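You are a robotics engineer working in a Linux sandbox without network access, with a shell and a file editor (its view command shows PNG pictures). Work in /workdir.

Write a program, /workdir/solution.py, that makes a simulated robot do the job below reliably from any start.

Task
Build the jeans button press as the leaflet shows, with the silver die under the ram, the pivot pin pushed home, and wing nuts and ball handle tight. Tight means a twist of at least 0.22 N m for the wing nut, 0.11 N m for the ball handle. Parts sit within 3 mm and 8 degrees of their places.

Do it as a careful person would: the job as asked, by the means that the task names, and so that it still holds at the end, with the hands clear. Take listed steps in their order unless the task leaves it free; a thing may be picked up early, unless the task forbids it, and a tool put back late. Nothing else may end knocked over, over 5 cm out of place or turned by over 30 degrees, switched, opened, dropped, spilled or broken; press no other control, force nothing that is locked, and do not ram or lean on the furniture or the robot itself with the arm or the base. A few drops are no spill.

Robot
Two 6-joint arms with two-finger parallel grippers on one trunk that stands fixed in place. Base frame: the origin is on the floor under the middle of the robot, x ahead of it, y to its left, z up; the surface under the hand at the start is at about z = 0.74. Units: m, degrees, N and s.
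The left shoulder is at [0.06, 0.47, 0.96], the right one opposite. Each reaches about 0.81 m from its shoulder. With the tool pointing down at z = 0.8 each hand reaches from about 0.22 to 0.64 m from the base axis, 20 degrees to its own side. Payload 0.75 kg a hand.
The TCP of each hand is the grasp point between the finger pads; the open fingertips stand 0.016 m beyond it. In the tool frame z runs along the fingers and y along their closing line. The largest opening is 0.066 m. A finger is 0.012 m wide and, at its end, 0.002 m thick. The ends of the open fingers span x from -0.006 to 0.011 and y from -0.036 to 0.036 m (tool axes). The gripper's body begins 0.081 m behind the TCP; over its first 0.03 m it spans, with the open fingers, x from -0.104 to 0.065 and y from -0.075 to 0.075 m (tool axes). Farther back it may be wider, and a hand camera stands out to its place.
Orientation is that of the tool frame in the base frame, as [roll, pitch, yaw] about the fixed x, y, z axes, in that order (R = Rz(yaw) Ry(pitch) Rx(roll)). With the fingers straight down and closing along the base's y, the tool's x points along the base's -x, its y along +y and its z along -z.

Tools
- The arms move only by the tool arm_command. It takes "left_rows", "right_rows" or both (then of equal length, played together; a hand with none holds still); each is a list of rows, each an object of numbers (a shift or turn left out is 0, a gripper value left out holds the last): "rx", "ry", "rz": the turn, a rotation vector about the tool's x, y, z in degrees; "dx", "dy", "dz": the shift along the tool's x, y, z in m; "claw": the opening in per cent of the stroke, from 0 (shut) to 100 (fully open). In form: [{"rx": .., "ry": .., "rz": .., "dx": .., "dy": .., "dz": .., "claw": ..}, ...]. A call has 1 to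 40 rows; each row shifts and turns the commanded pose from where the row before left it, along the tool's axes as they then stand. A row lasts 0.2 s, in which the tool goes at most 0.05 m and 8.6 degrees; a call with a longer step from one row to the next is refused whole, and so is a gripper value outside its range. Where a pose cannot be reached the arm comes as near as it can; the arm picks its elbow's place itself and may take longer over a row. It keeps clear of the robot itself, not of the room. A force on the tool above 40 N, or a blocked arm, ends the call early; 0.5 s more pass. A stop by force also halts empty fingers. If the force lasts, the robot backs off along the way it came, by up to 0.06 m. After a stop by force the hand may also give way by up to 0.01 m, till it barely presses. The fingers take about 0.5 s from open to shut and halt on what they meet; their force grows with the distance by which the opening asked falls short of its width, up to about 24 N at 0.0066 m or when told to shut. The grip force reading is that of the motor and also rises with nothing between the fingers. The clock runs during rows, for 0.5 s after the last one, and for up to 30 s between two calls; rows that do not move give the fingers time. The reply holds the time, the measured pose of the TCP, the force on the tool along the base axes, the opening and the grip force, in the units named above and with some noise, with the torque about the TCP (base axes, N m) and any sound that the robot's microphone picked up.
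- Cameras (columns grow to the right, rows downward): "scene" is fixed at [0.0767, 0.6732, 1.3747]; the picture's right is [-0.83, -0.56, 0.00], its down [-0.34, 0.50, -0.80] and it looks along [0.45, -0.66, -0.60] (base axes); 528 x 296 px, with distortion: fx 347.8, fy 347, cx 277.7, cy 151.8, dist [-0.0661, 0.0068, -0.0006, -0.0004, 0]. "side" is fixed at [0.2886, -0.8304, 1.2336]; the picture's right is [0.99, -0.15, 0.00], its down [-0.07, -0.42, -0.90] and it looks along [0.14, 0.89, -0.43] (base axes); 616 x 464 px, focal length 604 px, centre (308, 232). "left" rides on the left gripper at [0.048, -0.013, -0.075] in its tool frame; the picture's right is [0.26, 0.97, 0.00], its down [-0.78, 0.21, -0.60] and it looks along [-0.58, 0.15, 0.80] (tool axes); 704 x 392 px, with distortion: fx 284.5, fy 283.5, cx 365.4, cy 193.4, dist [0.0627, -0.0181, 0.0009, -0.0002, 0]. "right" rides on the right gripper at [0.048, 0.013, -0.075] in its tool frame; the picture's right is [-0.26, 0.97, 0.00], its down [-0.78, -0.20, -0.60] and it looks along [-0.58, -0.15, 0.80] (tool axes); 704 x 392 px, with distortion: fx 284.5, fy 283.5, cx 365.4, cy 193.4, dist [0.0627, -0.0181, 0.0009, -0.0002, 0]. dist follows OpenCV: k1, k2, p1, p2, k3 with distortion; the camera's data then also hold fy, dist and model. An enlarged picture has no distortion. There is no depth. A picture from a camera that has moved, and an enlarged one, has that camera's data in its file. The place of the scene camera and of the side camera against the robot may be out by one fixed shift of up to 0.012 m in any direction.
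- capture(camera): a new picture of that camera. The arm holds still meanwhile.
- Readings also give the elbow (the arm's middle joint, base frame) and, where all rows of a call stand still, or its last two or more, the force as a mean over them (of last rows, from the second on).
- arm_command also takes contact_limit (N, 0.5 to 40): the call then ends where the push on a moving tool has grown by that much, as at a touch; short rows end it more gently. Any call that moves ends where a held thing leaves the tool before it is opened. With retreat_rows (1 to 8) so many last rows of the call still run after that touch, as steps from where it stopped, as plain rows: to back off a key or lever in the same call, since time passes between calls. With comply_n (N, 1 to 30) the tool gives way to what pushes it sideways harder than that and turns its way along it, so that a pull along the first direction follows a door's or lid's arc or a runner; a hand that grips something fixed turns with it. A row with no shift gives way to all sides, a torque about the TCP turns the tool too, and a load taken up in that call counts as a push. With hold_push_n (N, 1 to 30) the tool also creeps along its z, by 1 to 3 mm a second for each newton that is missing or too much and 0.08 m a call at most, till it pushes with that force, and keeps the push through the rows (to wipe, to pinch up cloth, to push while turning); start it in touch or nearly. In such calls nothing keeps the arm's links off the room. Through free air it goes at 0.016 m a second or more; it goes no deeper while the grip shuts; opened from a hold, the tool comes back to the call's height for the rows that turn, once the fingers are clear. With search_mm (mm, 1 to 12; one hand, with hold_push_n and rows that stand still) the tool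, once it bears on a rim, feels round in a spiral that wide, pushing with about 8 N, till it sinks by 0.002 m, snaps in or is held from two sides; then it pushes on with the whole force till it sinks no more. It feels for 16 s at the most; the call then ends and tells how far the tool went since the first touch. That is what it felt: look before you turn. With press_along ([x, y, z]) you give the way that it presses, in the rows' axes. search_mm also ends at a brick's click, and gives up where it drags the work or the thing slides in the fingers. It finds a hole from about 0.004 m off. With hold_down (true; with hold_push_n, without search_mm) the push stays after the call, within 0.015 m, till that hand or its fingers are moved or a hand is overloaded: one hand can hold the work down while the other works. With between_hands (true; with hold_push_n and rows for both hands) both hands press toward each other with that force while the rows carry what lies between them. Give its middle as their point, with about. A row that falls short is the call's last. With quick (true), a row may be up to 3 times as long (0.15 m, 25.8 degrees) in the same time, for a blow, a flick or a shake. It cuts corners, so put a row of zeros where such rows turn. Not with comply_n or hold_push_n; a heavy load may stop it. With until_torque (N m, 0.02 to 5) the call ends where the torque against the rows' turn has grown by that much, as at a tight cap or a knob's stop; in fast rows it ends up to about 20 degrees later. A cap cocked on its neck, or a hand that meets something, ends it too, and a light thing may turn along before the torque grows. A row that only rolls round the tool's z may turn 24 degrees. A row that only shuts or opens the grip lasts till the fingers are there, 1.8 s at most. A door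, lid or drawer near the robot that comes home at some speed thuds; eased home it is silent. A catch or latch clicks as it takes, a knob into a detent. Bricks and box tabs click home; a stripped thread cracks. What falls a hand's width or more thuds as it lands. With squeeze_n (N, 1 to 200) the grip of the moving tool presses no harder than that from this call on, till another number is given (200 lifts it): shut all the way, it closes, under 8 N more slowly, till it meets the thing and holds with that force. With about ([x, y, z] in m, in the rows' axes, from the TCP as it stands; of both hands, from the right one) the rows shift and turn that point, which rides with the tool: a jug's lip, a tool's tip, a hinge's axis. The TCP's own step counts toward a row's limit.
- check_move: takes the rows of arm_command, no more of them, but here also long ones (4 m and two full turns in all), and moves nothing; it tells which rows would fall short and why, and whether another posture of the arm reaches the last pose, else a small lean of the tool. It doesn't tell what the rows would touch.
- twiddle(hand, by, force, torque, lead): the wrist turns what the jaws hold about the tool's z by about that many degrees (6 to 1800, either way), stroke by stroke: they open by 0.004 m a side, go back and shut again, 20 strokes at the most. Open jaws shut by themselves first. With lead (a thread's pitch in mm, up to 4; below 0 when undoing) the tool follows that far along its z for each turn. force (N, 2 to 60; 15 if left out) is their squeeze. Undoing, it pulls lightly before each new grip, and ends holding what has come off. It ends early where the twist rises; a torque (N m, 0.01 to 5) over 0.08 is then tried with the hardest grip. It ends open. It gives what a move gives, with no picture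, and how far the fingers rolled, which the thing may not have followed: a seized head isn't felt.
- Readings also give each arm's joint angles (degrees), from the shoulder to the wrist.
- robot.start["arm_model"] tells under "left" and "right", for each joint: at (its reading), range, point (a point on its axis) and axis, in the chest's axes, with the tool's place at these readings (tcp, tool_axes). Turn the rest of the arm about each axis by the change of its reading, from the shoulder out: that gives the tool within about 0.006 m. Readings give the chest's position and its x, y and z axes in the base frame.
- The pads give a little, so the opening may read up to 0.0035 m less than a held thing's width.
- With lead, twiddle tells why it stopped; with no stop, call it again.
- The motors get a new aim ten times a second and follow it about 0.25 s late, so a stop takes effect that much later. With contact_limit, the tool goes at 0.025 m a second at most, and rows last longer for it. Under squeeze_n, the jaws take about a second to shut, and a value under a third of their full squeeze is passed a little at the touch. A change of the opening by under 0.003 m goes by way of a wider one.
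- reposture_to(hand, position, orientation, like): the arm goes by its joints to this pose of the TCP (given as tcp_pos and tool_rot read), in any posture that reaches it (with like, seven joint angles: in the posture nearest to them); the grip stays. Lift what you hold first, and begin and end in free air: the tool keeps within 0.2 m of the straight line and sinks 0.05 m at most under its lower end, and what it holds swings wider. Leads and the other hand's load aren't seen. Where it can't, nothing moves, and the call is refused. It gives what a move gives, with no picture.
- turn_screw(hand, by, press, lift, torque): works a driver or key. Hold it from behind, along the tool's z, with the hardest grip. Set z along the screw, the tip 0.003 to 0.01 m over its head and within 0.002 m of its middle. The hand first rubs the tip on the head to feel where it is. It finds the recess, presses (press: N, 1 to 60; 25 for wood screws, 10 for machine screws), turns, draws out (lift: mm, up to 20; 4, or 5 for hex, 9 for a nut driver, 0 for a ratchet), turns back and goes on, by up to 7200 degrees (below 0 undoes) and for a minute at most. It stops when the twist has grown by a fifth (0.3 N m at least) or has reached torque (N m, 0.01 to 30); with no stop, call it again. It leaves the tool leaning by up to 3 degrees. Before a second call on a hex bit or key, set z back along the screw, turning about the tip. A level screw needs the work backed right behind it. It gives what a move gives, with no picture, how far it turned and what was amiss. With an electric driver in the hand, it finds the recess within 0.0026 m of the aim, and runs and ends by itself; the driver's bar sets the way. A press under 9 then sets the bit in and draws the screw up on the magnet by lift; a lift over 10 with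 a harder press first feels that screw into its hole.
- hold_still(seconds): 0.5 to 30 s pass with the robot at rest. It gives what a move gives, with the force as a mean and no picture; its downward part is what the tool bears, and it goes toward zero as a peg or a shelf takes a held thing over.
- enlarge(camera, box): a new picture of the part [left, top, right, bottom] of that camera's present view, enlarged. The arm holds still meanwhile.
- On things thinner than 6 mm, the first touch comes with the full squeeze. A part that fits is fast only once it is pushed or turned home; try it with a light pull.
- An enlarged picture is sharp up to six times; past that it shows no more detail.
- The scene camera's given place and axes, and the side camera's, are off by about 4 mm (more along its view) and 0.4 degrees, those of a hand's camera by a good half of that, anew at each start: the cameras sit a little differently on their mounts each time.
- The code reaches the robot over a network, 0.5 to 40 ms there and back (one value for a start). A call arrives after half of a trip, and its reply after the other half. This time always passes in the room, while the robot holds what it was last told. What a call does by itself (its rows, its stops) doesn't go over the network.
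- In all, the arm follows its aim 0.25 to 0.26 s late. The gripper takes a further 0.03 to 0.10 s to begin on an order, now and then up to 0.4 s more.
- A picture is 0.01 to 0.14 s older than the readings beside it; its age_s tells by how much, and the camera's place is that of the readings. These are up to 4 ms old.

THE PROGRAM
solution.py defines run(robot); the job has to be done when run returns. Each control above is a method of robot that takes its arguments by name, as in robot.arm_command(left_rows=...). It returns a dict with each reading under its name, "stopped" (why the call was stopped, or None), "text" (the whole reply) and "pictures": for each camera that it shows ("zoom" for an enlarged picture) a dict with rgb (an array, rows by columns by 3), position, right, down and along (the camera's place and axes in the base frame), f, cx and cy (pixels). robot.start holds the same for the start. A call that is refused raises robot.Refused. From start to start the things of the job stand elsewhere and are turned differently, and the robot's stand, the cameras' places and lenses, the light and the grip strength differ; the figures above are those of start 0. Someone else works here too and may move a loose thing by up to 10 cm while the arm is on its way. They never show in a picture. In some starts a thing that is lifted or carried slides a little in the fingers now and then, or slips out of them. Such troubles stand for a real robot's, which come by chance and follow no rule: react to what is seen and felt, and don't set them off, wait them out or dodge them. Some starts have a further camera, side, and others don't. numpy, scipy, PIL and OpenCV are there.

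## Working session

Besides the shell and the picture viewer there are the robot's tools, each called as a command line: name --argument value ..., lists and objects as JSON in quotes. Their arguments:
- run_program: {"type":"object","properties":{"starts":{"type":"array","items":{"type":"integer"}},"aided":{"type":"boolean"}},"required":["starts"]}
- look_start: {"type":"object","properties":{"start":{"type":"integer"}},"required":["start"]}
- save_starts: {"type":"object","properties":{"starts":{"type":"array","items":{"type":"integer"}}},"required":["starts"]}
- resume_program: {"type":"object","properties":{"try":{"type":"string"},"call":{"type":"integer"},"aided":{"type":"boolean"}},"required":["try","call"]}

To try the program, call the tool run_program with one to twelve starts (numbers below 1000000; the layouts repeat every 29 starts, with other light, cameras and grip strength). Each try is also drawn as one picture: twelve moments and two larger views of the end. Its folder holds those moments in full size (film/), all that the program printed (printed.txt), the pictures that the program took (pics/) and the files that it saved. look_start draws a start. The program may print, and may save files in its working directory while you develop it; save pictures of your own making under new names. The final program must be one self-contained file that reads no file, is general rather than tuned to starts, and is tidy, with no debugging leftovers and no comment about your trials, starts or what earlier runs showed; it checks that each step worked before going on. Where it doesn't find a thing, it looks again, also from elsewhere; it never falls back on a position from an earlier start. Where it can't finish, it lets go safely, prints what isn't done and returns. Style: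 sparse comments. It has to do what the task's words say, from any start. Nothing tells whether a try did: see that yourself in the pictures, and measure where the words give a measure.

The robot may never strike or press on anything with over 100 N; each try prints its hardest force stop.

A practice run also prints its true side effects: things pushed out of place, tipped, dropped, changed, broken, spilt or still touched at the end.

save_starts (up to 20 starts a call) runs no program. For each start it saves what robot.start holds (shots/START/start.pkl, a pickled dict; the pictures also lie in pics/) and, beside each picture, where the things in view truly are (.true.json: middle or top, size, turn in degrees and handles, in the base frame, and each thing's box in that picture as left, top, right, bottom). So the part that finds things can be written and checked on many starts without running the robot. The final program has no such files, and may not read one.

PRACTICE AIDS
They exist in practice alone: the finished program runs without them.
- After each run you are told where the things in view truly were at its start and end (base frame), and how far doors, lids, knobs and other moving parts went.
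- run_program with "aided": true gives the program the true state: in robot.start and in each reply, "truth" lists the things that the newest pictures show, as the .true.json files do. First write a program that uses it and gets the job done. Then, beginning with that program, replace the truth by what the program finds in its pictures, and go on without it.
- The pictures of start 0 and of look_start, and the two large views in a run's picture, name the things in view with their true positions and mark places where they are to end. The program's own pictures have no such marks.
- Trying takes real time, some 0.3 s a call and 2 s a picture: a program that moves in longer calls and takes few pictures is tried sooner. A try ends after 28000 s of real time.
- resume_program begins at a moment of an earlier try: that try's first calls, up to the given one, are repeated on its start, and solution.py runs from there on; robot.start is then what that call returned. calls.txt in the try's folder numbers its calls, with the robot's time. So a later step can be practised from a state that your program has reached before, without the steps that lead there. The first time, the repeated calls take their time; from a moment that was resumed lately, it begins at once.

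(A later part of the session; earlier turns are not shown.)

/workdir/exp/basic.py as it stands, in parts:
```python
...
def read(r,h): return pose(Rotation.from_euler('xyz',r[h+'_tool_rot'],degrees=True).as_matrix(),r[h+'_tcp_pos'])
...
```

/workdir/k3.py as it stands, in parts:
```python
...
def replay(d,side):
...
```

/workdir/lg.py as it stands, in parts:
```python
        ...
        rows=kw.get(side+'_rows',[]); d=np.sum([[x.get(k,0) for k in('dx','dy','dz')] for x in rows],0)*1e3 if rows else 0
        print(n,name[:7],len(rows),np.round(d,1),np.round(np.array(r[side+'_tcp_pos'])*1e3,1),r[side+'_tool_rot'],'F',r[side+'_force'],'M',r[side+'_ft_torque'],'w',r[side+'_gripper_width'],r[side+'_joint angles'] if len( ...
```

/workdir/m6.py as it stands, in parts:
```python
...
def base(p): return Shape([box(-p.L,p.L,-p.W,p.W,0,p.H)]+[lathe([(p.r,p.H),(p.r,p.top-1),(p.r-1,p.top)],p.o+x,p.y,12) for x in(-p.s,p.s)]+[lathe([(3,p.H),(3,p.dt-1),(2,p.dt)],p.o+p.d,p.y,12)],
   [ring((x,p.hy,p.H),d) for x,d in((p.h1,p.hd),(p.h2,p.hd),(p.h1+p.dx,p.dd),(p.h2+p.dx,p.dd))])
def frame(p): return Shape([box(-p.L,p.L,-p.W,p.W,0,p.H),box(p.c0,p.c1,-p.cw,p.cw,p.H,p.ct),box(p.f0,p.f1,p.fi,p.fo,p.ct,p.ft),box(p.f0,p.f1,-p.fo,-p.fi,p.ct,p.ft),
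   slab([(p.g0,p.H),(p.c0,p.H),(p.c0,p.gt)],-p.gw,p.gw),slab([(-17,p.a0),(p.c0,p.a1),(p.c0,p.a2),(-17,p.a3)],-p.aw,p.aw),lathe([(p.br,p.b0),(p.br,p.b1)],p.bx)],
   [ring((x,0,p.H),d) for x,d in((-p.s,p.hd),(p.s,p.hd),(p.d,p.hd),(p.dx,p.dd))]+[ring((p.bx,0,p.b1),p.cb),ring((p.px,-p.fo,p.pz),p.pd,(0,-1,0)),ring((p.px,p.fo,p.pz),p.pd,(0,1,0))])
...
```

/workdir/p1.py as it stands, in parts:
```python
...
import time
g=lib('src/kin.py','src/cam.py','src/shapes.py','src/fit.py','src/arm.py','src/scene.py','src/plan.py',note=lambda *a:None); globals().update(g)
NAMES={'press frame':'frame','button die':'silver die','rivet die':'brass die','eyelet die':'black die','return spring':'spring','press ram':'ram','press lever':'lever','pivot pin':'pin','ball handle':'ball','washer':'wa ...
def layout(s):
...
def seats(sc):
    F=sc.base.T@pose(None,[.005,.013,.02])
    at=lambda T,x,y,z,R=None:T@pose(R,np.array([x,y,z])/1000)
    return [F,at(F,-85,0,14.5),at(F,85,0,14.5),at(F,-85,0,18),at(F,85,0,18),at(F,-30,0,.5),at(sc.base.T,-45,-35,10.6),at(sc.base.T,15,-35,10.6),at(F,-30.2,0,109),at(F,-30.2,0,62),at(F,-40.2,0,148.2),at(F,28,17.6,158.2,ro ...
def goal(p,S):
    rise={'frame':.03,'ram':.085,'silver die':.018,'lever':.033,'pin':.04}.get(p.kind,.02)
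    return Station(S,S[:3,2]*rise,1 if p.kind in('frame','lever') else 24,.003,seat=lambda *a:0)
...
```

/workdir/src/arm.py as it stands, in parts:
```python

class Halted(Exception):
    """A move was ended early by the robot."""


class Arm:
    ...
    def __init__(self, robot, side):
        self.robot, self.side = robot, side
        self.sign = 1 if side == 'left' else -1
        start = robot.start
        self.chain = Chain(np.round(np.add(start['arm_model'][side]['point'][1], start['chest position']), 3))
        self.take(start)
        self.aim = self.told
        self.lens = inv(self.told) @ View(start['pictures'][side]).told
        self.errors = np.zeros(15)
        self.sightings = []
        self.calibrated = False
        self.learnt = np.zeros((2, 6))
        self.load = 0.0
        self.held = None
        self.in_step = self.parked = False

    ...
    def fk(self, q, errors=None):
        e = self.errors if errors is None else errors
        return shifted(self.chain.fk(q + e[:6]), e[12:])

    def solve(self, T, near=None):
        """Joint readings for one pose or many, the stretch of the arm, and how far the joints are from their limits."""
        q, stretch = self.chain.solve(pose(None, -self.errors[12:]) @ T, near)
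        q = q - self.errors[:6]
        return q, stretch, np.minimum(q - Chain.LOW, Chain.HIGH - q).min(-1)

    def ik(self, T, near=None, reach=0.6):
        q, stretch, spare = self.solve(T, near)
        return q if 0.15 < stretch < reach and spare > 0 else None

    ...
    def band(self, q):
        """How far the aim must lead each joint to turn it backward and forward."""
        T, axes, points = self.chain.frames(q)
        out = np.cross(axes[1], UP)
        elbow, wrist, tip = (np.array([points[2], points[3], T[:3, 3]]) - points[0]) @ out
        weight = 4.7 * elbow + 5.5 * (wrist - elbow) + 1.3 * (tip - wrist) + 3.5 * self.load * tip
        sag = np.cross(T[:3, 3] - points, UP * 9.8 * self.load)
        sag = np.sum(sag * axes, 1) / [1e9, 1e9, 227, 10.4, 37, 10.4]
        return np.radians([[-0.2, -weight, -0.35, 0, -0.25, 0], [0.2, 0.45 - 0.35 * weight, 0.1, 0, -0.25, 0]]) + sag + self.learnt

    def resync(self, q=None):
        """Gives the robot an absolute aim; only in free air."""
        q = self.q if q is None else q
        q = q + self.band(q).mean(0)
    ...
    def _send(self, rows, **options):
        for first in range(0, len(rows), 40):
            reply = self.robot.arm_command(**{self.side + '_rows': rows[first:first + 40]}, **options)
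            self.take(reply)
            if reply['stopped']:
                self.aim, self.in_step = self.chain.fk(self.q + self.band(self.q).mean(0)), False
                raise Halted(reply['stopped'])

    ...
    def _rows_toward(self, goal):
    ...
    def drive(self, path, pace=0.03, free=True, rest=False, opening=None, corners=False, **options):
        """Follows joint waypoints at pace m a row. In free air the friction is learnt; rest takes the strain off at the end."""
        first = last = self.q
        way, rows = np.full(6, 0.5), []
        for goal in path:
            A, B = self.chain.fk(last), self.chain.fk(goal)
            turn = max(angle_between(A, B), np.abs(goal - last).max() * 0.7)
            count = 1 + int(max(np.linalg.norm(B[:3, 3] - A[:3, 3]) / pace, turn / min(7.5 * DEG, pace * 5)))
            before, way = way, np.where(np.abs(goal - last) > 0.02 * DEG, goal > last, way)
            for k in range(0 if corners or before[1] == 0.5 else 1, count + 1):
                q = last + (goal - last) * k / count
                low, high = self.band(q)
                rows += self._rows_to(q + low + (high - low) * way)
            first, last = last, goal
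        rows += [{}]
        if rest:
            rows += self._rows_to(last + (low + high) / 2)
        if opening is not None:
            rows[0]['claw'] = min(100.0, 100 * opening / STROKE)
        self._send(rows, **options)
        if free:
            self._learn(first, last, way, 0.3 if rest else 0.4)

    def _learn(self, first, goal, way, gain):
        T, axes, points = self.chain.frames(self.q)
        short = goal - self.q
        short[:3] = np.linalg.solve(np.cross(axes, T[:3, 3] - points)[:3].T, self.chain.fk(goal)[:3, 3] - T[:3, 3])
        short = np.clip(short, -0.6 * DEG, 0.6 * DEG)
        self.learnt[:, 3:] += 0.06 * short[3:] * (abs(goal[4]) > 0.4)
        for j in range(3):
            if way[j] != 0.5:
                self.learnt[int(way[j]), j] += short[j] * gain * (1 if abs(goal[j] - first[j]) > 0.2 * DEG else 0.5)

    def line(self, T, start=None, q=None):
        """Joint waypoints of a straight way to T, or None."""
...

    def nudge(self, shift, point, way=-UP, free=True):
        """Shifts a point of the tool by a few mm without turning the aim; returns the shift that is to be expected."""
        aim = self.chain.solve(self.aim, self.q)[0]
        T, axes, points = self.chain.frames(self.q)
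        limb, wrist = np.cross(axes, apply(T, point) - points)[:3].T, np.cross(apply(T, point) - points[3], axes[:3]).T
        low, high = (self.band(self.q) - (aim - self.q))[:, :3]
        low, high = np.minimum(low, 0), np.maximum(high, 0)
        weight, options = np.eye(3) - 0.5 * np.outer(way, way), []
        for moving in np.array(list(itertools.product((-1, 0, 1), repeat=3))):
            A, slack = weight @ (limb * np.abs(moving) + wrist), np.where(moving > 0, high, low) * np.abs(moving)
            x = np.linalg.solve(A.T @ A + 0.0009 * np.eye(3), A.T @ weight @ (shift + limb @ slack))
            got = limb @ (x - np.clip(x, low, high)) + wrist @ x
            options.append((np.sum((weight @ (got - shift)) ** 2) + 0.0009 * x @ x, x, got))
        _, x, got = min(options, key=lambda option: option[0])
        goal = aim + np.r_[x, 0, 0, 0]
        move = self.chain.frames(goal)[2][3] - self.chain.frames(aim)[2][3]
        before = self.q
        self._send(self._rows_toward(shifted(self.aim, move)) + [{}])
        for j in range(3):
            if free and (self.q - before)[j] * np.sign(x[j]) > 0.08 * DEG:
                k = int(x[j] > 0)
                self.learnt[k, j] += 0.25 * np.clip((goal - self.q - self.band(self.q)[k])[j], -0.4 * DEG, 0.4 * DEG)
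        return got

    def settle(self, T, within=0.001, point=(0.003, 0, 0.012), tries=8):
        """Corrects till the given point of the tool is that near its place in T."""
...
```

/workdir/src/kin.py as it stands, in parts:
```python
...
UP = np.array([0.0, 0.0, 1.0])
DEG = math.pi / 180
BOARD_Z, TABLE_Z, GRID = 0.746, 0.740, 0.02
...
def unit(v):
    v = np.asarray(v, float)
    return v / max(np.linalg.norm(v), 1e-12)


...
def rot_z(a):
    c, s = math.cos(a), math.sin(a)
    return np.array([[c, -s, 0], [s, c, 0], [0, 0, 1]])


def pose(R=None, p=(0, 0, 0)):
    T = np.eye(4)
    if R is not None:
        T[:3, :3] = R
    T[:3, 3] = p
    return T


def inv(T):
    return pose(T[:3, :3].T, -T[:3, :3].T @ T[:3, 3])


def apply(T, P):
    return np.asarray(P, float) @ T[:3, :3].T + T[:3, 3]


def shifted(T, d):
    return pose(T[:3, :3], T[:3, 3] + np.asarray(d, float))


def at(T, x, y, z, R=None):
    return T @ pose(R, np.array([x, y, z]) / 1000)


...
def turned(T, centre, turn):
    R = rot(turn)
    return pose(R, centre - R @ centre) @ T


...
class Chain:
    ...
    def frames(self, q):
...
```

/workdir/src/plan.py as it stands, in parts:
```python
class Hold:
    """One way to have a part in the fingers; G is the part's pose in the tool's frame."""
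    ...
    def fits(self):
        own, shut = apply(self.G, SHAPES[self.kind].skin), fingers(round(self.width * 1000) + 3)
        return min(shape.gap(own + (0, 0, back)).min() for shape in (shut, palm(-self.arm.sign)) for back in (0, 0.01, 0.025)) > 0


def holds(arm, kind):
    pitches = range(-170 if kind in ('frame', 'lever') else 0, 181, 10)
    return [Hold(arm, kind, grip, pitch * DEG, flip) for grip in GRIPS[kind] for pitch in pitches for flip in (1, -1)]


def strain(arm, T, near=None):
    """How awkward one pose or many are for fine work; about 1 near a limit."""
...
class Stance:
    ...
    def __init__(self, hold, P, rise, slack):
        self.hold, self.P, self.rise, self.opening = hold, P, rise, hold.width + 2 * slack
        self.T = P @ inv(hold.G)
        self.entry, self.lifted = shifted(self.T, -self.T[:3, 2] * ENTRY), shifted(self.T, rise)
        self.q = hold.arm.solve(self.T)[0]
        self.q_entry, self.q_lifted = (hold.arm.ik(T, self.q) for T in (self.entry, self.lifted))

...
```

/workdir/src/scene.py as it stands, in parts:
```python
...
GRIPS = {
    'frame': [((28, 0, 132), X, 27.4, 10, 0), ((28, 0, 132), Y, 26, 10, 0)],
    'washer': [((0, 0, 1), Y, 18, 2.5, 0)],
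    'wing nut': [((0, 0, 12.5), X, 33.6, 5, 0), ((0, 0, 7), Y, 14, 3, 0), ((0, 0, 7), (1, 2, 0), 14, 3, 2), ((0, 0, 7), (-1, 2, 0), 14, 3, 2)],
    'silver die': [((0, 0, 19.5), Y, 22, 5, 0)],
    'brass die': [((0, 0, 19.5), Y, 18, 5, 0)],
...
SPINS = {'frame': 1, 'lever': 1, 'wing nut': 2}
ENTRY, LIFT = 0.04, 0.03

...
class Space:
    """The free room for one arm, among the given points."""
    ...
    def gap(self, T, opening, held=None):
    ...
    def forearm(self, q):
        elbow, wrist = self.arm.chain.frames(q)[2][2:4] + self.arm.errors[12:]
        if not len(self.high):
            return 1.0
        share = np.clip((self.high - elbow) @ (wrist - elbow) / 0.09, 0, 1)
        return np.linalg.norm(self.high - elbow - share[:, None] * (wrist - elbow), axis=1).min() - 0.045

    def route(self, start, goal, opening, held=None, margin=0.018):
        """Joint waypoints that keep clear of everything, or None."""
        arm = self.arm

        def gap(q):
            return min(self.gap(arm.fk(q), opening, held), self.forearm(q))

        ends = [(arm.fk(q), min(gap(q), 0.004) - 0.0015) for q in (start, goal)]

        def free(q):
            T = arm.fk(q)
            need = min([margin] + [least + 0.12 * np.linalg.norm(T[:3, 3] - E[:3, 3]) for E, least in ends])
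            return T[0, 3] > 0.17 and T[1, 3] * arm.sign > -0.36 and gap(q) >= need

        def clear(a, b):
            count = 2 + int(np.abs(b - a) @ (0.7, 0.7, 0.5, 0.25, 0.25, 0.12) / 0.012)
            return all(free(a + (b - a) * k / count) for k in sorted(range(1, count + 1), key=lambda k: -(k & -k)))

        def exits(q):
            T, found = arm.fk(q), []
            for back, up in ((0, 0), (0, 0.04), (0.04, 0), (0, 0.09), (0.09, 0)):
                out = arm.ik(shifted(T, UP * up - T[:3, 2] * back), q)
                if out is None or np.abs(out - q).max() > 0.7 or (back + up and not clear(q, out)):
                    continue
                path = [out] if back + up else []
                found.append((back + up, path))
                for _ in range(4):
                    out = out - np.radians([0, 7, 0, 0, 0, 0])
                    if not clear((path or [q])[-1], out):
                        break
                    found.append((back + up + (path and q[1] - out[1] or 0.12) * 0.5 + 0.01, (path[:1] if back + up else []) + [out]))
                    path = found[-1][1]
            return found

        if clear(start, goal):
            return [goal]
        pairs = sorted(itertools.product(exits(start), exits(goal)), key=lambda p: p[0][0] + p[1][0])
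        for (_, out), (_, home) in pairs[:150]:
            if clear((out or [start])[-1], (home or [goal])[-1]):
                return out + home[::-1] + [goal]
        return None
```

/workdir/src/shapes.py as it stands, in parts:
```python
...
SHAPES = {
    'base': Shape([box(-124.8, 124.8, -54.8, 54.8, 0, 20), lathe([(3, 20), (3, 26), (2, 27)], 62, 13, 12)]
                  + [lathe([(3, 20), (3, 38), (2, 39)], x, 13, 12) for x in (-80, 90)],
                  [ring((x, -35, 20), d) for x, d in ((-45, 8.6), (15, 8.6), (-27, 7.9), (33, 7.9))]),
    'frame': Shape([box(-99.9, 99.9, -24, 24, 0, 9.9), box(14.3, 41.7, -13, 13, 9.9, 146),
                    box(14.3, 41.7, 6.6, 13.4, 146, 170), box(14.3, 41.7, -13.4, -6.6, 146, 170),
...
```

```bash
cd /workdir && cat > k4.py <<'EOF'
from k3 import *
import glob
rows=[]
for run in ['014_start0','014_start2','015_start0','015_start2','015_start13']:
    for side in ('left','right'):
        a,res=replay('runs/'+run,side)
        for n,name,k,q,dq,lag,r,T in res:
            if not k or r['stopped'] or np.abs(lag).max()>.12: continue
            Tt,axes,pts=a.chain.frames(q)
            F=np.array(r[side+'_force']);M=np.array(r[side+'_ft_torque'])
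            tau=np.cross(axes,Tt[:3,3]-pts)@F+axes@M
            rows.append((run,side,n,q,dq,lag,tau,r[side+'_gripper_width'],r[side+'_gripper_force']))
pickle.dump(rows,open('tmp/lagrows.pkl','wb'))
L=np.array([r[5] for r in rows]);Tq=np.array([r[6] for r in rows])
for j in range(6):
    A=np.c_[L[:,j],np.ones(len(L))];x=np.linalg.lstsq(A,Tq[:,j],rcond=None)[0]
    print(j,x,'res',np.std(A@x-Tq[:,j]),'tau sd',Tq[:,j].std(),'lag sd',np.degrees(L[:,j].std()))
for r in rows:
    if r[0]=='015_start2' and r[1]=='right' and 46<r[2]<112: print(r[2],'dq',np.degrees(r[4]),'lag',np.degrees(r[5]),'tau',r[6])
EOF
python k4.py
```

```text
0 [-81.97  -0.04] res 0.48978036955091914 tau sd 0.6231070145319514 lag sd 0.2692464052622832
1 [-72.91  -1.3 ] res 1.4338485200435827 tau sd 2.3010919504417884 lag sd 1.4143641290981965
2 [-121.08   -0.12] res 1.077921542226992 tau sd 1.4965073966484925 lag sd 0.49123104300090337
3 [-31.62  -0.11] res 0.21258831709371054 tau sd 0.294591625857822 lag sd 0.3695544045863615
4 [ 7.56 -0.04] res 0.6011245432730818 tau sd 0.602325853653672 lag sd 0.288355468835697
5 [-0.68  0.  ] res 0.02763846884950289 tau sd 0.027819015939205247 lag sd 0.2675738517034774
47 dq [-1.11  3.16 -1.65 -1.22 -1.3   1.3 ] lag [-0.23 -0.14 -1.   -0.14 -0.14  0.01] tau [-0.25 -0.2   1.14  0.21  0.74  0.01]
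48 dq [-1.23  2.76 -1.73 -0.78 -1.4   0.4 ] lag [-0.22 -0.25 -0.82 -0.44 -0.29  0.16] tau [ 0.   -0.22  0.91  0.2   0.57  0.03]
49 dq [-0.25  0.22 -0.43 -0.03 -0.08 -0.32] lag [-0.2  -0.17 -0.87 -0.18 -0.24  0.04] tau [-0.2  -0.28  1.11  0.14  0.7  -0.04]
50 dq [-0.    0.03 -0.07  0.01 -0.01 -0.19] lag [-0.19 -0.2  -0.8  -0.18 -0.23  0.23] tau [ 0.13 -0.27  1.57  0.25  0.97 -0.13]
51 dq [-0.03 -2.15 -1.83  3.68  2.7  -5.92] lag [-0.02 -4.03 -0.96 -1.14  0.04  0.54] tau [ 0.11  5.28  3.44  0.87  0.16 -0.01]
52 dq [  5.96  -8.25 -32.65  74.19  14.53 191.33] lag [ 0.08 -4.33 -0.96  1.16 -0.62  0.09] tau [-0.02  6.19  4.53 -0.98  1.45 -0.07]
53 dq [ 0.78 26.83 -4.69 10.09  1.99 24.79] lag [ 0.1  -1.42 -0.29  0.98 -0.5  -0.13] tau [ 0.48  4.15  2.9  -0.79  0.86 -0.05]
57 dq [ 0.49  1.12 -1.64 -2.62  1.18  1.7 ] lag [ 0.15 -1.4  -1.01  0.44 -0.16  0.41] tau [ 0.69  2.98  2.62 -0.6   1.15 -0.04]
58 dq [-0.48  0.01  0.01  0.01  0.01 -0.31] lag [-0.12 -1.38 -0.98  0.75  0.19 -0.06] tau [ 1.01  4.    3.07 -0.58  1.02  0.02]
59 dq [ 0.01  0.02 -0.04 -0.01  0.03  0.01] lag [ 0.15 -1.68 -0.99  0.52  0.27  0.43] tau [-0.29  2.96  2.44 -0.76  0.79 -0.04]
60 dq [ 0.    0.03 -0.04 -0.01  0.06  0.01] lag [ 0.27 -1.94 -0.97  0.4   0.35  0.7 ] tau [-0.26  3.19  2.09 -0.73  0.39 -0.09]
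61 dq [ 0.04  0.01 -0.07 -0.09  0.1   0.59] lag [ 0.34 -2.14 -0.91  0.37  0.36  0.36] tau [-0.13  3.37  2.15 -0.52  0.25  0.01]
62 dq [ 0.03 -0.02  0.01 -0.07 -0.01  0.12] lag [ 0.37 -2.2  -0.89  0.39  0.37  0.33] tau [-0.01  3.09  1.77 -0.41  0.05  0.01]
63 dq [ 0.01 -0.   -0.   -0.    0.02 -0.04] lag [ 0.12 -2.18 -0.88  0.5   0.46  0.11] tau [-0.32  2.47  0.6  -0.27 -0.74 -0.  ]
64 dq [-0.06 -0.01  0.03  0.09  0.09 -0.28] lag [-0.04 -2.15 -0.88  0.5   0.46  0.15] tau [-0.5   2.78  1.17 -0.41 -0.38 -0.03]
65 dq [ 0.    0.01  0.   -0.   -0.   -0.  ] lag [ 0.09 -2.17 -0.9   0.44  0.42  0.29] tau [-0.5   3.02  1.45 -0.48 -0.19 -0.01]
66 dq [ 0.01 -0.01  0.01 -0.    0.01  0.  ] lag [ 0.15 -2.17 -0.92  0.41  0.38  0.36] tau [-0.    2.91  1.37 -0.36 -0.17  0.  ]
67 dq [ 0.01 -0.02  0.   -0.02  0.01  0.06] lag [ 0.2  -2.15 -0.92  0.41  0.33  0.36] tau [-0.11  4.15  2.72 -0.65  0.49  0.03]
68 dq [ 0.02 -0.03  0.01 -0.03  0.08  0.15] lag [ 0.24 -2.11 -0.91  0.43  0.2   0.25] tau [-0.15  3.64  2.82 -0.63  0.79  0.02]
69 dq [ 0.02  0.02 -0.07 -0.06  0.05 -0.  ] lag [ 0.25 -2.08 -0.79  0.51  0.04  0.22] tau [-0.04  3.72  2.83 -0.69  0.82  0.01]
70 dq [ 0.01  0.03 -0.03  0.01  0.    0.  ] lag [ 0.28 -2.06 -0.71  0.53 -0.06  0.18] tau [-1.04  2.07  0.81 -0.42 -0.26  0.  ]
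71 dq [0. 0. 0. 0. 0. 0.] lag [ 0.31 -2.01 -0.66  0.55 -0.15  0.15] tau [-0.89  1.88  0.85 -0.39 -0.14 -0.  ]
72 dq [ 0.19  0.01  0.06 -0.02 -0.14 -0.02] lag [ 0.15 -1.98 -0.68  0.59 -0.1   0.13] tau [-0.37  3.49  1.58 -0.63 -0.09 -0.03]
73 dq [-0.07 -0.01  0.16  0.21 -0.06 -0.58] lag [-0.32 -1.85 -0.72  0.67  0.07  0.03] tau [ 0.12  2.17  0.72 -0.36 -0.25 -0.06]
74 dq [-0.08 -0.07 -0.36  0.58  0.59  0.49] lag [-0.02 -4.43 -1.2   0.64 -0.06  0.38] tau [ 0.33  6.28  3.84 -0.97  0.65 -0.01]
75 dq [ 0.25 -0.05  0.33 -0.79 -0.52  0.22] lag [ 0.16 -4.63 -0.38  0.54 -0.38  0.05] tau [-0.78  4.73  1.43 -0.68 -0.81  0.02]
76 dq [-0.26 -0.05  0.3   0.48 -0.23 -1.03] lag [-0.26 -4.44 -0.2   0.59 -0.29 -0.01] tau [-0.93  3.79  0.62 -0.48 -1.15  0.07]
77 dq [-0.02 -0.02  0.01  0.02  0.04 -0.1 ] lag [-0.33 -4.43 -0.01  0.68 -0.45 -0.15] tau [-0.29  4.09  0.83 -0.45 -1.04  0.03]
78 dq [-0.15 -0.05  0.12  0.2  -0.13 -0.1 ] lag [-0.28 -4.26 -0.03  0.6  -0.45 -0.29] tau [-0.25  3.2   0.48 -0.37 -0.88  0.03]
79 dq [-0.02 -0.05  0.19  0.18 -0.26 -0.1 ] lag [-0.21 -4.16  0.03  0.51 -0.46 -0.34] tau [-0.97  2.13 -0.37 -0.35 -1.23  0.06]
80 dq [ 0.01 -0.13  0.3   0.1  -0.32 -0.2 ] lag [-0.24 -4.07 -0.04  0.5  -0.28 -0.3 ] tau [-0.13  1.88 -0.43 -0.15 -1.07  0.03]
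81 dq [ 0.   -0.08 -0.51  0.2   0.58  0.71] lag [-0.12 -4.73 -1.01  0.95 -0.03  0.19] tau [-0.13  6.03  3.34 -0.99  0.26 -0.01]
82 dq [ 0.38 -0.03 -0.11 -1.49  0.1   0.81] lag [ 0.19 -4.65 -1.03  0.81 -0.21 -0.01] tau [ 0.05  6.09  3.71 -0.95  0.6   0.  ]
83 dq [-0.21 -0.08 -0.02  0.04 -0.   -0.39] lag [-0.12 -4.45 -0.89  1.1  -0.13 -0.3 ] tau [-0.36  4.72  2.24 -0.8  -0.13 -0.03]
84 dq [ 0.01 -0.04 -0.01 -0.    0.01 -0.02] lag [ 0.19 -4.51 -0.83  0.94 -0.27  0.08] tau [-0.43  5.3   2.09 -0.76 -0.46  0.01]
85 dq [ 0.13  0.01 -0.01 -0.02 -0.04  0.11] lag [ 0.21 -4.56 -0.82  0.88 -0.29  0.14] tau [-0.28  5.05  2.17 -0.76 -0.27 -0.04]
86 dq [-0.01 -0.05 -0.05  0.01  0.06  0.07] lag [ 0.1  -4.53 -0.78  0.92 -0.26 -0.03] tau [ 0.03  5.64  3.32 -0.85  0.48  0.04]
87 dq [-0.07 -0.04 -0.02  0.   -0.01 -0.1 ] lag [-0.14 -4.48 -0.74  1.06 -0.1  -0.25] tau [-0.25  5.07  2.17 -0.79 -0.34 -0.01]
88 dq [ 0.05 -0.08  0.   -0.02  0.18  0.4 ] lag [ 0.16 -4.52 -0.86  0.84 -0.27 -0.15] tau [-0.07  6.25  3.88 -0.97  0.69  0.02]
89 dq [ 0.02 -0.01 -0.08 -0.02 -0.   -0.  ] lag [ 0.15 -4.51 -0.78  0.86 -0.28 -0.13] tau [-0.18  5.79  3.5  -0.95  0.53  0.01]
90 dq [ 0.   -0.04 -0.06  0.01  0.04 -0.02] lag [ 0.16 -4.49 -0.76  0.83 -0.28 -0.06] tau [-0.18  6.15  3.71 -0.99  0.55  0.01]
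91 dq [ 0.01 -0.01 -0.07  0.01 -0.02  0.02] lag [ 0.15 -4.51 -0.67  0.81 -0.25 -0.07] tau [-0.56  5.5   2.85 -0.92  0.08 -0.  ]
92 dq [-0.07 -0.09  0.04 -0.03  0.06 -0.1 ] lag [-0.19 -4.44 -0.73  1.01 -0.06 -0.36] tau [-0.53  4.69  2.12 -0.76 -0.23  0.02]
93 dq [-0.03 -0.04  0.   -0.01  0.03 -0.  ] lag [-0.09 -4.47 -0.76  0.95 -0.04 -0.23] tau [-0.84  4.26  1.67 -0.78 -0.48 -0.03]
94 dq [ 0.06 -0.   -0.08 -0.05  0.08  0.2 ] lag [ 0.12 -4.58 -0.78  0.8  -0.09 -0.  ] tau [-0.07  5.64  3.07 -0.85  0.23 -0.02]
95 dq [-0.07 -0.06  0.    0.    0.17 -0.1 ] lag [-0.14 -4.52 -0.79  0.94 -0.07 -0.22] tau [ 0.3   4.7   2.08 -0.62 -0.21 -0.04]
96 dq [-0.   -0.02 -0.03  0.01 -0.02  0.05] lag [ 0.19 -4.56 -0.82  0.74 -0.12  0.13] tau [ 0.21  5.01  2.58 -0.73  0.13 -0.02]
97 dq [-0.   -0.03 -0.04 -0.02  0.03 -0.02] lag [-0.14 -4.51 -0.77  0.92  0.   -0.19] tau [-0.84  4.52  1.55 -0.76 -0.72 -0.02]
98 dq [ 0.02 -0.04 -0.   -0.02  0.02  0.07] lag [ 0.17 -4.57 -0.87  0.72 -0.04  0.19] tau [-1.08  5.13  1.89 -0.85 -0.68  0.03]
99 dq [ 0.02 -0.12 -0.17  0.03  0.53  0.73] lag [-0.08 -4.8  -1.47  1.03  0.1   0.16] tau [ 0.01  6.22  3.67 -1.    0.47 -0.01]
100 dq [ 0.24  0.67  0.9   0.38 -0.93 -0.99] lag [ 0.19 -1.18 -0.69  0.47 -0.41  0.07] tau [-0.23  3.15  2.39 -0.54  0.79  0.02]
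101 dq [-0.25  0.23 -0.01  0.64 -0.07 -0.93] lag [-0.27 -1.24 -0.14  0.35 -0.56 -0.17] tau [ 0.72  1.31  1.64 -0.04  1.06 -0.02]
102 dq [-0.1   0.04  0.04  0.18 -0.02 -0.3 ] lag [-0.39 -1.13 -0.04  0.36 -0.65 -0.28] tau [ 1.57  0.66  1.45 -0.02  1.29  0.04]
103 dq [-0.01  0.05 -0.02  0.01 -0.29  0.12] lag [-0.07 -1.14  0.02  0.27 -0.61 -0.15] tau [ 0.13 -0.93 -0.16  0.03  0.51  0.  ]
104 dq [-0.04  0.01  0.01  0.11  0.   -0.01] lag [-0.31 -1.11  0.04  0.29 -0.51 -0.47] tau [ 0.06 -0.69 -0.31 -0.03  0.16  0.03]
105 dq [-0.04 -0.01  0.08  0.18 -0.1  -0.13] lag [-0.42 -1.06 -0.01  0.19 -0.38 -0.53] tau [ 0.13 -0.76 -0.35  0.07  0.19  0.09]
106 dq [-0.04  0.    0.03  0.13 -0.01 -0.16] lag [-0.55 -1.04 -0.07  0.12 -0.27 -0.53] tau [ 0.98 -0.65 -0.18  0.18  0.32  0.04]
107 dq [-0.03 -0.06 -0.26  0.27  0.58  0.79] lag [-0.05 -5.08 -1.35  0.76  0.04  0.12] tau [-0.24  5.84  3.22 -0.99  0.21  0.01]
108 dq [ 0.49 -0.12 -0.06 -1.36 -0.36  0.49] lag [ 0.16 -5.11 -1.21  0.24 -0.14  0.2 ] tau [-0.82  5.14  2.44 -0.75 -0.12 -0.01]
109 dq [-0.42 -0.04 -0.01 -0.07 -0.03 -0.5 ] lag [-0.1  -4.95 -1.08  0.72  0.06 -0.14] tau [-0.41  5.03  2.23 -0.8  -0.24 -0.04]
110 dq [ 0.02 -0.03 -0.02 -0.02 -0.   -0.01] lag [ 0.17 -4.99 -1.13  0.55  0.03  0.26] tau [-0.19  5.16  1.62 -0.62 -0.77 -0.02]
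111 dq [ 0.18 -0.   -0.03 -0.03 -0.04  0.19] lag [ 0.16 -5.07 -1.18  0.45  0.11  0.35] tau [-0.06  5.75  2.35 -0.73 -0.4  -0.02]
```

```bash
cd /workdir && python - <<'EOF'
import re
p='src/arm.py'; s=open(p).read()
s=s.replace("""        weight = 4.7 * elbow + 5.5 * (wrist - elbow) + 1.3 * (tip - wrist) + 3.5 * self.load * tip
        sag = np.cross(T[:3, 3] - points, UP * 9.8 * self.load)
        sag = np.sum(sag * axes, 1) / [1e9, 1e9, 227, 10.4, 37, 10.4]
        return np.radians([[-0.2, -weight, -0.35, 0, -0.25, 0], [0.2, 0.45 - 0.35 * weight, 0.1, 0, -0.25, 0]]) + sag + self.learnt
""","""        weight = 4.7 * elbow + 5.5 * (wrist - elbow) + 1.3 * (tip - wrist)
        sag = np.zeros(6)
        if self.held:
            part, G = self.held
            sag = np.sum(np.cross(apply(T @ G, part.shape.middle) - points, UP * 9.8 * MASS.get(part.kind, 0.02)) * axes, 1)
        edges = np.radians([[-0.2, -weight, -0.4, 0, -0.25, 0], [0.2, 0.45 - 0.35 * weight, 0.1, 0, -0.25, 0]])
        return edges + sag / [[1e9, 74, 170, 32, 75, 15], [1e9, 210, 280, 32, 75, 15]] + self.learnt
""")
s=s.replace("""        self.load = 0.0
""","")
s=s.replace("""

class Halted(Exception):""","""

MASS = {'frame': 0.55, 'ram': 0.1, 'lever': 0.12}


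class Halted(Exception):""")
s=s.replace("""        if free:
            self._learn(first, last, way, 0.3 if rest else 0.4)
""","""        if free:
            self._learn(first, last, way, 0.3 if rest else 0.6)
""")
s=s.replace("""        short = np.clip(short, -0.6 * DEG, 0.6 * DEG)
        self.learnt[:, 3:] += 0.06 * short[3:] * (abs(goal[4]) > 0.4)
""","""        short = np.clip(short, -0.8 * DEG, 0.8 * DEG)
        self.learnt[:, 3:] += 0.12 * short[3:] * (abs(goal[4]) > 0.4)
""")
s=s.replace('''    def nudge(self, shift, point, way=-UP, free=True):
        """Shifts a point of the tool by a few mm without turning the aim; returns the shift that is to be expected."""
        aim = self.chain.solve(self.aim, self.q)[0]
        T, axes, points = self.chain.frames(self.q)
''','''    def nudge(self, shift, point, way=-UP, free=True, turn=np.zeros(3)):
        """Shifts a point of the tool by a few mm and turns the tool about it; returns the shift that is to be expected."""
        aim = self.chain.solve(self.aim, self.q)[0]
        T, axes, points = self.chain.frames(self.q)
        swing = np.cross(turn, apply(T, point) - points[3])
        shift = shift - swing
''')
s=s.replace("""        move = self.chain.frames(goal)[2][3] - self.chain.frames(aim)[2][3]
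        before = self.q
        self._send(self._rows_toward(shifted(self.aim, move)) + [{}])
""","""        wrist, before = self.chain.frames(aim)[2][3], self.q
        self._send(self._rows_toward(shifted(turned(self.aim, wrist, turn), self.chain.frames(goal)[2][3] - wrist)) + [{}])
""")
s=s.replace("""        return got

    def settle""","""        return got + swing

    def settle""")
open(p,'w').write(s)

p='src/scene.py'; s=open(p).read()
s=s.replace('''    def route(self, start, goal, opening, held=None, margin=0.018):
        """Joint waypoints that keep clear of everything, or None."""
        arm = self.arm
''','''    def route(self, start, goal, opening, held=None, margin=0.018):
        """Joint waypoints that keep clear of everything, or None."""
        arm = self.arm
''')
s=s.replace("least + 0.12 * np.linalg.norm","least + 7 * margin * np.linalg.norm")
s=s.replace("""            T, found = arm.fk(q), []
            for back, up in ((0, 0), (0, 0.04), (0.04, 0), (0, 0.09), (0.09, 0)):
                out = arm.ik(shifted(T, UP * up - T[:3, 2] * back), q)
                if out is None or np.abs(out - q).max() > 0.7 or (back + up and not clear(q, out)):
                    continue
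                path = [out] if back + up else []
                found.append((back + up, path))
                for _ in range(4):
                    out = out - np.radians([0, 7, 0, 0, 0, 0])
                    if not clear((path or [q])[-1], out):
                        break
                    found.append((back + up + (path and q[1] - out[1] or 0.12) * 0.5 + 0.01, (path[:1] if back + up else []) + [out]))
                    path = found[-1][1]
            return found
""","""            T, found = arm.fk(q), []
            ways = [UP, -T[:3, 2]] + [unit(v * (1, 1, 0)) for v in (-T[:3, 2], T[:3, 3] - self.scene.base.centre)]
            for far, way in [(0, UP)] + list(itertools.product((0.04, 0.09), ways)):
                out = arm.ik(shifted(T, way * far), q)
                if out is None or np.abs(out - q).max() > 0.7 or (far and not clear(q, out)):
                    continue
                path = [out] if far else []
                found.append((far, path))
                for k in range(1, 5):
                    higher = out - np.radians([0, 7, 0, 0, 0, 0])
                    if not clear(out, higher):
                        break
                    out = higher
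                    found.append((far + 0.06 * k + 0.01, path + [out]))
            return found
""")
s=s.replace("""        for (_, out), (_, home) in pairs[:150]:
            if clear((out or [start])[-1], (home or [goal])[-1]):
                return out + home[::-1] + [goal]
        return None
""","""        for (_, out), (_, home) in pairs[:60] + pairs[60::5]:
            if clear((out or [start])[-1], (home or [goal])[-1]):
                return out + home[::-1] + [goal]
        return self.route(start, goal, opening, held, margin / 2) if margin > 0.005 else None
""")
s=s.replace("ENTRY, LIFT = 0.04, 0.03","LIFT = 0.03")
open(p,'w').write(s)

p='src/plan.py'; s=open(p).read()
s=s.replace('''for back in (0, 0.01, 0.025)) > 0
''','''for back in (0, 0.01, 0.025)) > 0

    @functools.cached_property
    def entry(self):
        """How far back the fingers are clear of the part."""
        own = apply(self.G, SHAPES[self.kind].skin)
        return max(0.04, 0.028 - own[np.abs(own[:, :2]).max(1) < 0.04, 2].min())
''')
s=s.replace("shifted(self.T, -self.T[:3, 2] * ENTRY)","shifted(self.T, -self.T[:3, 2] * hold.entry)")
open(p,'w').write(s)
EOF
grep -n ENTRY -r src p1.py; cat p1.py
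```

```text
src/job.py:181:        arm.slide(shifted(arm.tool, -arm.tool[:3, 2] * ENTRY), pace=0.012)
from tools import *
import time
g=lib('src/kin.py','src/cam.py','src/shapes.py','src/fit.py','src/arm.py','src/scene.py','src/plan.py',note=lambda *a:None); globals().update(g)
NAMES={'press frame':'frame','button die':'silver die','rivet die':'brass die','eyelet die':'black die','return spring':'spring','press ram':'ram','press lever':'lever','pivot pin':'pin','ball handle':'ball','washer':'washer','wing nut':'wing nut'}
def layout(s):
    start=pickle.load(open(f'shots/{s}/start.pkl','rb'))
    seen=[]
    for f in glob.glob(f'shots/{s}/**/*.true.json',recursive=True):
        d=json.load(open(f)); d=d if isinstance(d,list) else d.get('things',d)
        for t in d:
            if not any(u['name']==t['name'] and u['centre']==t['centre'] for u in seen): seen.append(t)
    sc=Scene(); b=[t for t in seen if t['name']=='press base'][0]['centre']
    sc.base.T=pose(rot_z(-np.pi/2),[b[0],b[1],BOARD_Z]); sc.board.T=sc.holders.T=pose(None,[b[0]+.003,b[1],BOARD_Z])
    for t in seen:
        k=NAMES.get(t['name'])
        if not k: continue
        p=[p for p in sc.parts if p.kind==k and p.T is None][0]
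        way=min(RESTS[k],key=lambda w:abs(max(np.abs(w))-t['tilt'])) if k!='pin' else (90,0)
        p.T=sc.rest(k,way,np.radians(t['yaw']),t['centre'])
        if k=='washer': p.T[2,3]+=.008
    for k,p in enumerate(sc.parts[1:3]):
        if p.T is None: p.T=pose(None,[b[0]-.157,b[1]+.045+.05*k,.754])
    return sc,[Arm(Fake(start),x) for x in ('left','right')]
def seats(sc):
    F=sc.base.T@pose(None,[.005,.013,.02])
    at=lambda T,x,y,z,R=None:T@pose(R,np.array([x,y,z])/1000)
    return [F,at(F,-85,0,14.5),at(F,85,0,14.5),at(F,-85,0,18),at(F,85,0,18),at(F,-30,0,.5),at(sc.base.T,-45,-35,10.6),at(sc.base.T,15,-35,10.6),at(F,-30.2,0,109),at(F,-30.2,0,62),at(F,-40.2,0,148.2),at(F,28,17.6,158.2,rot([np.pi/2,0,0])),at(F,-112.2,0,163)]
def goal(p,S):
    rise={'frame':.03,'ram':.085,'silver die':.018,'lever':.033,'pin':.04}.get(p.kind,.02)
    return Station(S,S[:3,2]*rise,1 if p.kind in('frame','lever') else 24,.003,seat=lambda *a:0)
def say(p,pick):
    h=pick.hold; sk=np.degrees(np.arccos(np.clip(pick.P[:3,2]@p.T[:3,2],-1,1))), np.degrees(angle_between(pick.P,p.T))
    return f'{h.arm.side[0]}{GRIPS[p.kind].index(h.grip)}:{round(h.pitch/DEG)}{"+" if h.flip>0 else "-"}'+(f'(sk{sk[0]:.0f},{sk[1]:.0f})' if p.kind=='lever' and sk[1]>1 else '')
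if __name__=='__main__':
  for s in map(int,sys.argv[1:]):
    sc,arms=layout(s); t=time.time(); line=[]
    if s==7: sc.parts[2].T=shifted(sc.parts[1].T,(0,-.05,0))
    for a in (1,3):
        if all(p.T is not None for p in sc.parts[a:a+2]): sc.parts[a:a+2]=sorted(sc.parts[a:a+2],key=lambda p:-p.T[1,3])
    SS=seats(sc)
    for k,(p,S) in list(enumerate(zip(sc.parts,SS)))[1:]:
        if p.T is None: continue
        r=plan_transfer(sc,arms,p,goal(p,S),np.vstack([apply(T,o.shape.skin) for o,T in list(zip(sc.parts,SS))[:k]]))
        if r: line.append('STAGE '+p.kind[:5]+':'+say(p,r[0])); p.T=r[1].P
    for p,S in zip(sc.parts,SS):
        if p.T is None: line.append(p.kind+':?'); continue
        txt=p.kind[:3]+':'
        for leg in range(4):
            try: pick,put,last=plan_transfer(sc,arms,p,goal(p,S))
            except Setback: txt+='NONE'; break
            txt+=say(p,pick)
            p.T=put.P
            if last: break
        if leg or 'NONE' in txt or 'sk' in txt: line.append(txt)
        p.T=S if p.kind not in('washer','wing nut') else shifted(S,[0,0,-.005])
    print(s,' '.join(line),round(time.time()-t,1),flush=True)
```

```bash
cd /workdir && sed -i 's/ENTRY/0.04/' src/job.py && cat > p3.py <<'EOF'
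from p1 import *
for y0 in (-0.12,0.0,0.13):
  for x0 in (0.43,0.53):
    sc,arms=layout(0)
    sc.base.T=pose(rot_z(-np.pi/2),[x0,y0,BOARD_Z]); sc.board.T=sc.holders.T=pose(None,[x0+.003,y0,BOARD_Z])
    SS=seats(sc)
    for p in sc.parts: p.T=None
    sc.frame.T=SS[0]
    print('base',x0,y0)
    for name,S,kind in (('A',at(SS[0],-85,0,11.9),'wing nut'),('B',at(SS[0],85,0,11.9),'wing nut'),('ball',SS[12],'ball')):
        if kind=='ball':
            for k in (8,9,10,11): sc.parts[k].T=SS[k]
        for arm in arms:
            sp=Space(sc,arm,sc.points()); line=[]
            for pitch in (0,10,20,30,40,50,60):
              best=(0,)
              for flip in (1,-1):
                h=Hold(arm,kind,GRIPS[kind][0],pitch*DEG,flip)
                az=np.arange(0,360,10); ok=[];qs=[]
                for a in az:
                    T=S@pose(rot_z(a*DEG))@inv(h.G); c=float(strain(arm,T)); qs.append(arm.solve(T)[0])
                    ok.append(c<3 and min(sp.gap(T,.044),sp.gap(T,h.width),sp.forearm(qs[-1]))>.003)
                for i in range(36):
                    n=0
                    while n<36 and ok[(i+n)%36] and (n==0 or np.abs(qs[(i+n)%36]-qs[(i+n-1)%36]).max()<.6): n+=1
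                    best=max(best,((n-1)*10,flip))
              line.append(f'{pitch}:{best[0]}')
            print('  ',name,arm.side,' '.join(line))
EOF
time python p3.py
```

```text
base 0.43 -0.12
   A left 0:0 10:0 20:80 30:100 40:50 50:50 60:40
   A right 0:0 10:20 20:30 30:30 40:40 50:40 60:50
   B left 0:0 10:0 20:0 30:0 40:0 50:0 60:0
   B right 0:0 10:10 20:70 30:120 40:120 50:110 60:80
   ball left 0:0 10:0 20:70 30:100 40:120 50:60 60:60
   ball right 0:0 10:10 20:100 30:120 40:140 50:60 60:60
base 0.53 -0.12
   A left 0:0 10:0 20:0 30:0 40:50 50:30 60:20
   A right 0:0 10:0 20:0 30:0 40:10 50:30 60:30
   B left 0:0 10:0 20:0 30:0 40:0 50:0 60:0
   B right 0:0 10:10 20:70 30:90 40:90 50:70 60:50
   ball left 0:0 10:0 20:0 30:0 40:50 50:70 60:40
   ball right 0:0 10:0 20:0 30:30 40:70 50:90 60:50
base 0.43 0.0
   A left 0:0 10:60 20:140 30:140 40:80 50:70 60:50
   A right 0:0 10:0 20:0 30:0 40:0 50:0 60:10
   B left 0:0 10:0 20:0 30:0 40:0 50:0 60:0
   B right 0:0 10:0 20:60 30:110 40:90 50:70 60:50
   ball left 0:330 10:330 20:230 30:210 40:200 50:90 60:80
   ball right 0:0 10:0 20:0 30:0 40:40 50:70 60:40
base 0.53 0.0
   A left 0:0 10:20 20:80 30:90 40:60 50:50 60:40
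   A right 0:0 10:0 20:0 30:0 40:0 50:0 60:0
   B left 0:0 10:0 20:0 30:0 40:0 50:0 60:0
   B right 0:0 10:10 20:50 30:60 40:60 50:60 60:40
   ball left 0:0 10:0 20:90 30:120 40:130 50:70 60:60
   ball right 0:0 10:0 20:0 30:0 40:0 50:0 60:30
base 0.43 0.13
   A left 0:0 10:60 20:140 30:130 40:130 50:110 60:80
   A right 0:0 10:0 20:0 30:0 40:0 50:0 60:0
   B left 0:0 10:0 20:0 30:20 40:30 50:30 60:40
   B right 0:0 10:0 20:40 30:50 40:50 50:50 60:40
   ball left 0:340 10:340 20:340 30:340 40:280 50:120 60:100
   ball right 0:0 10:0 20:0 30:0 40:0 50:0 60:0
base 0.53 0.13
   A left 0:0 10:60 20:130 30:130 40:90 50:70 60:50
   A right 0:0 10:0 20:0 30:0 40:0 50:0 60:0
   B left 0:0 10:0 20:0 30:0 40:0 50:20 60:20
   B right 0:0 10:0 20:0 30:0 40:50 50:30 60:20
   ball left 0:330 10:270 20:210 30:190 40:190 50:90 60:80
   ball right 0:0 10:0 20:0 30:0 40:0 50:0 60:0
real	0m10.359s
user	0m10.324s
sys	0m0.120s
```

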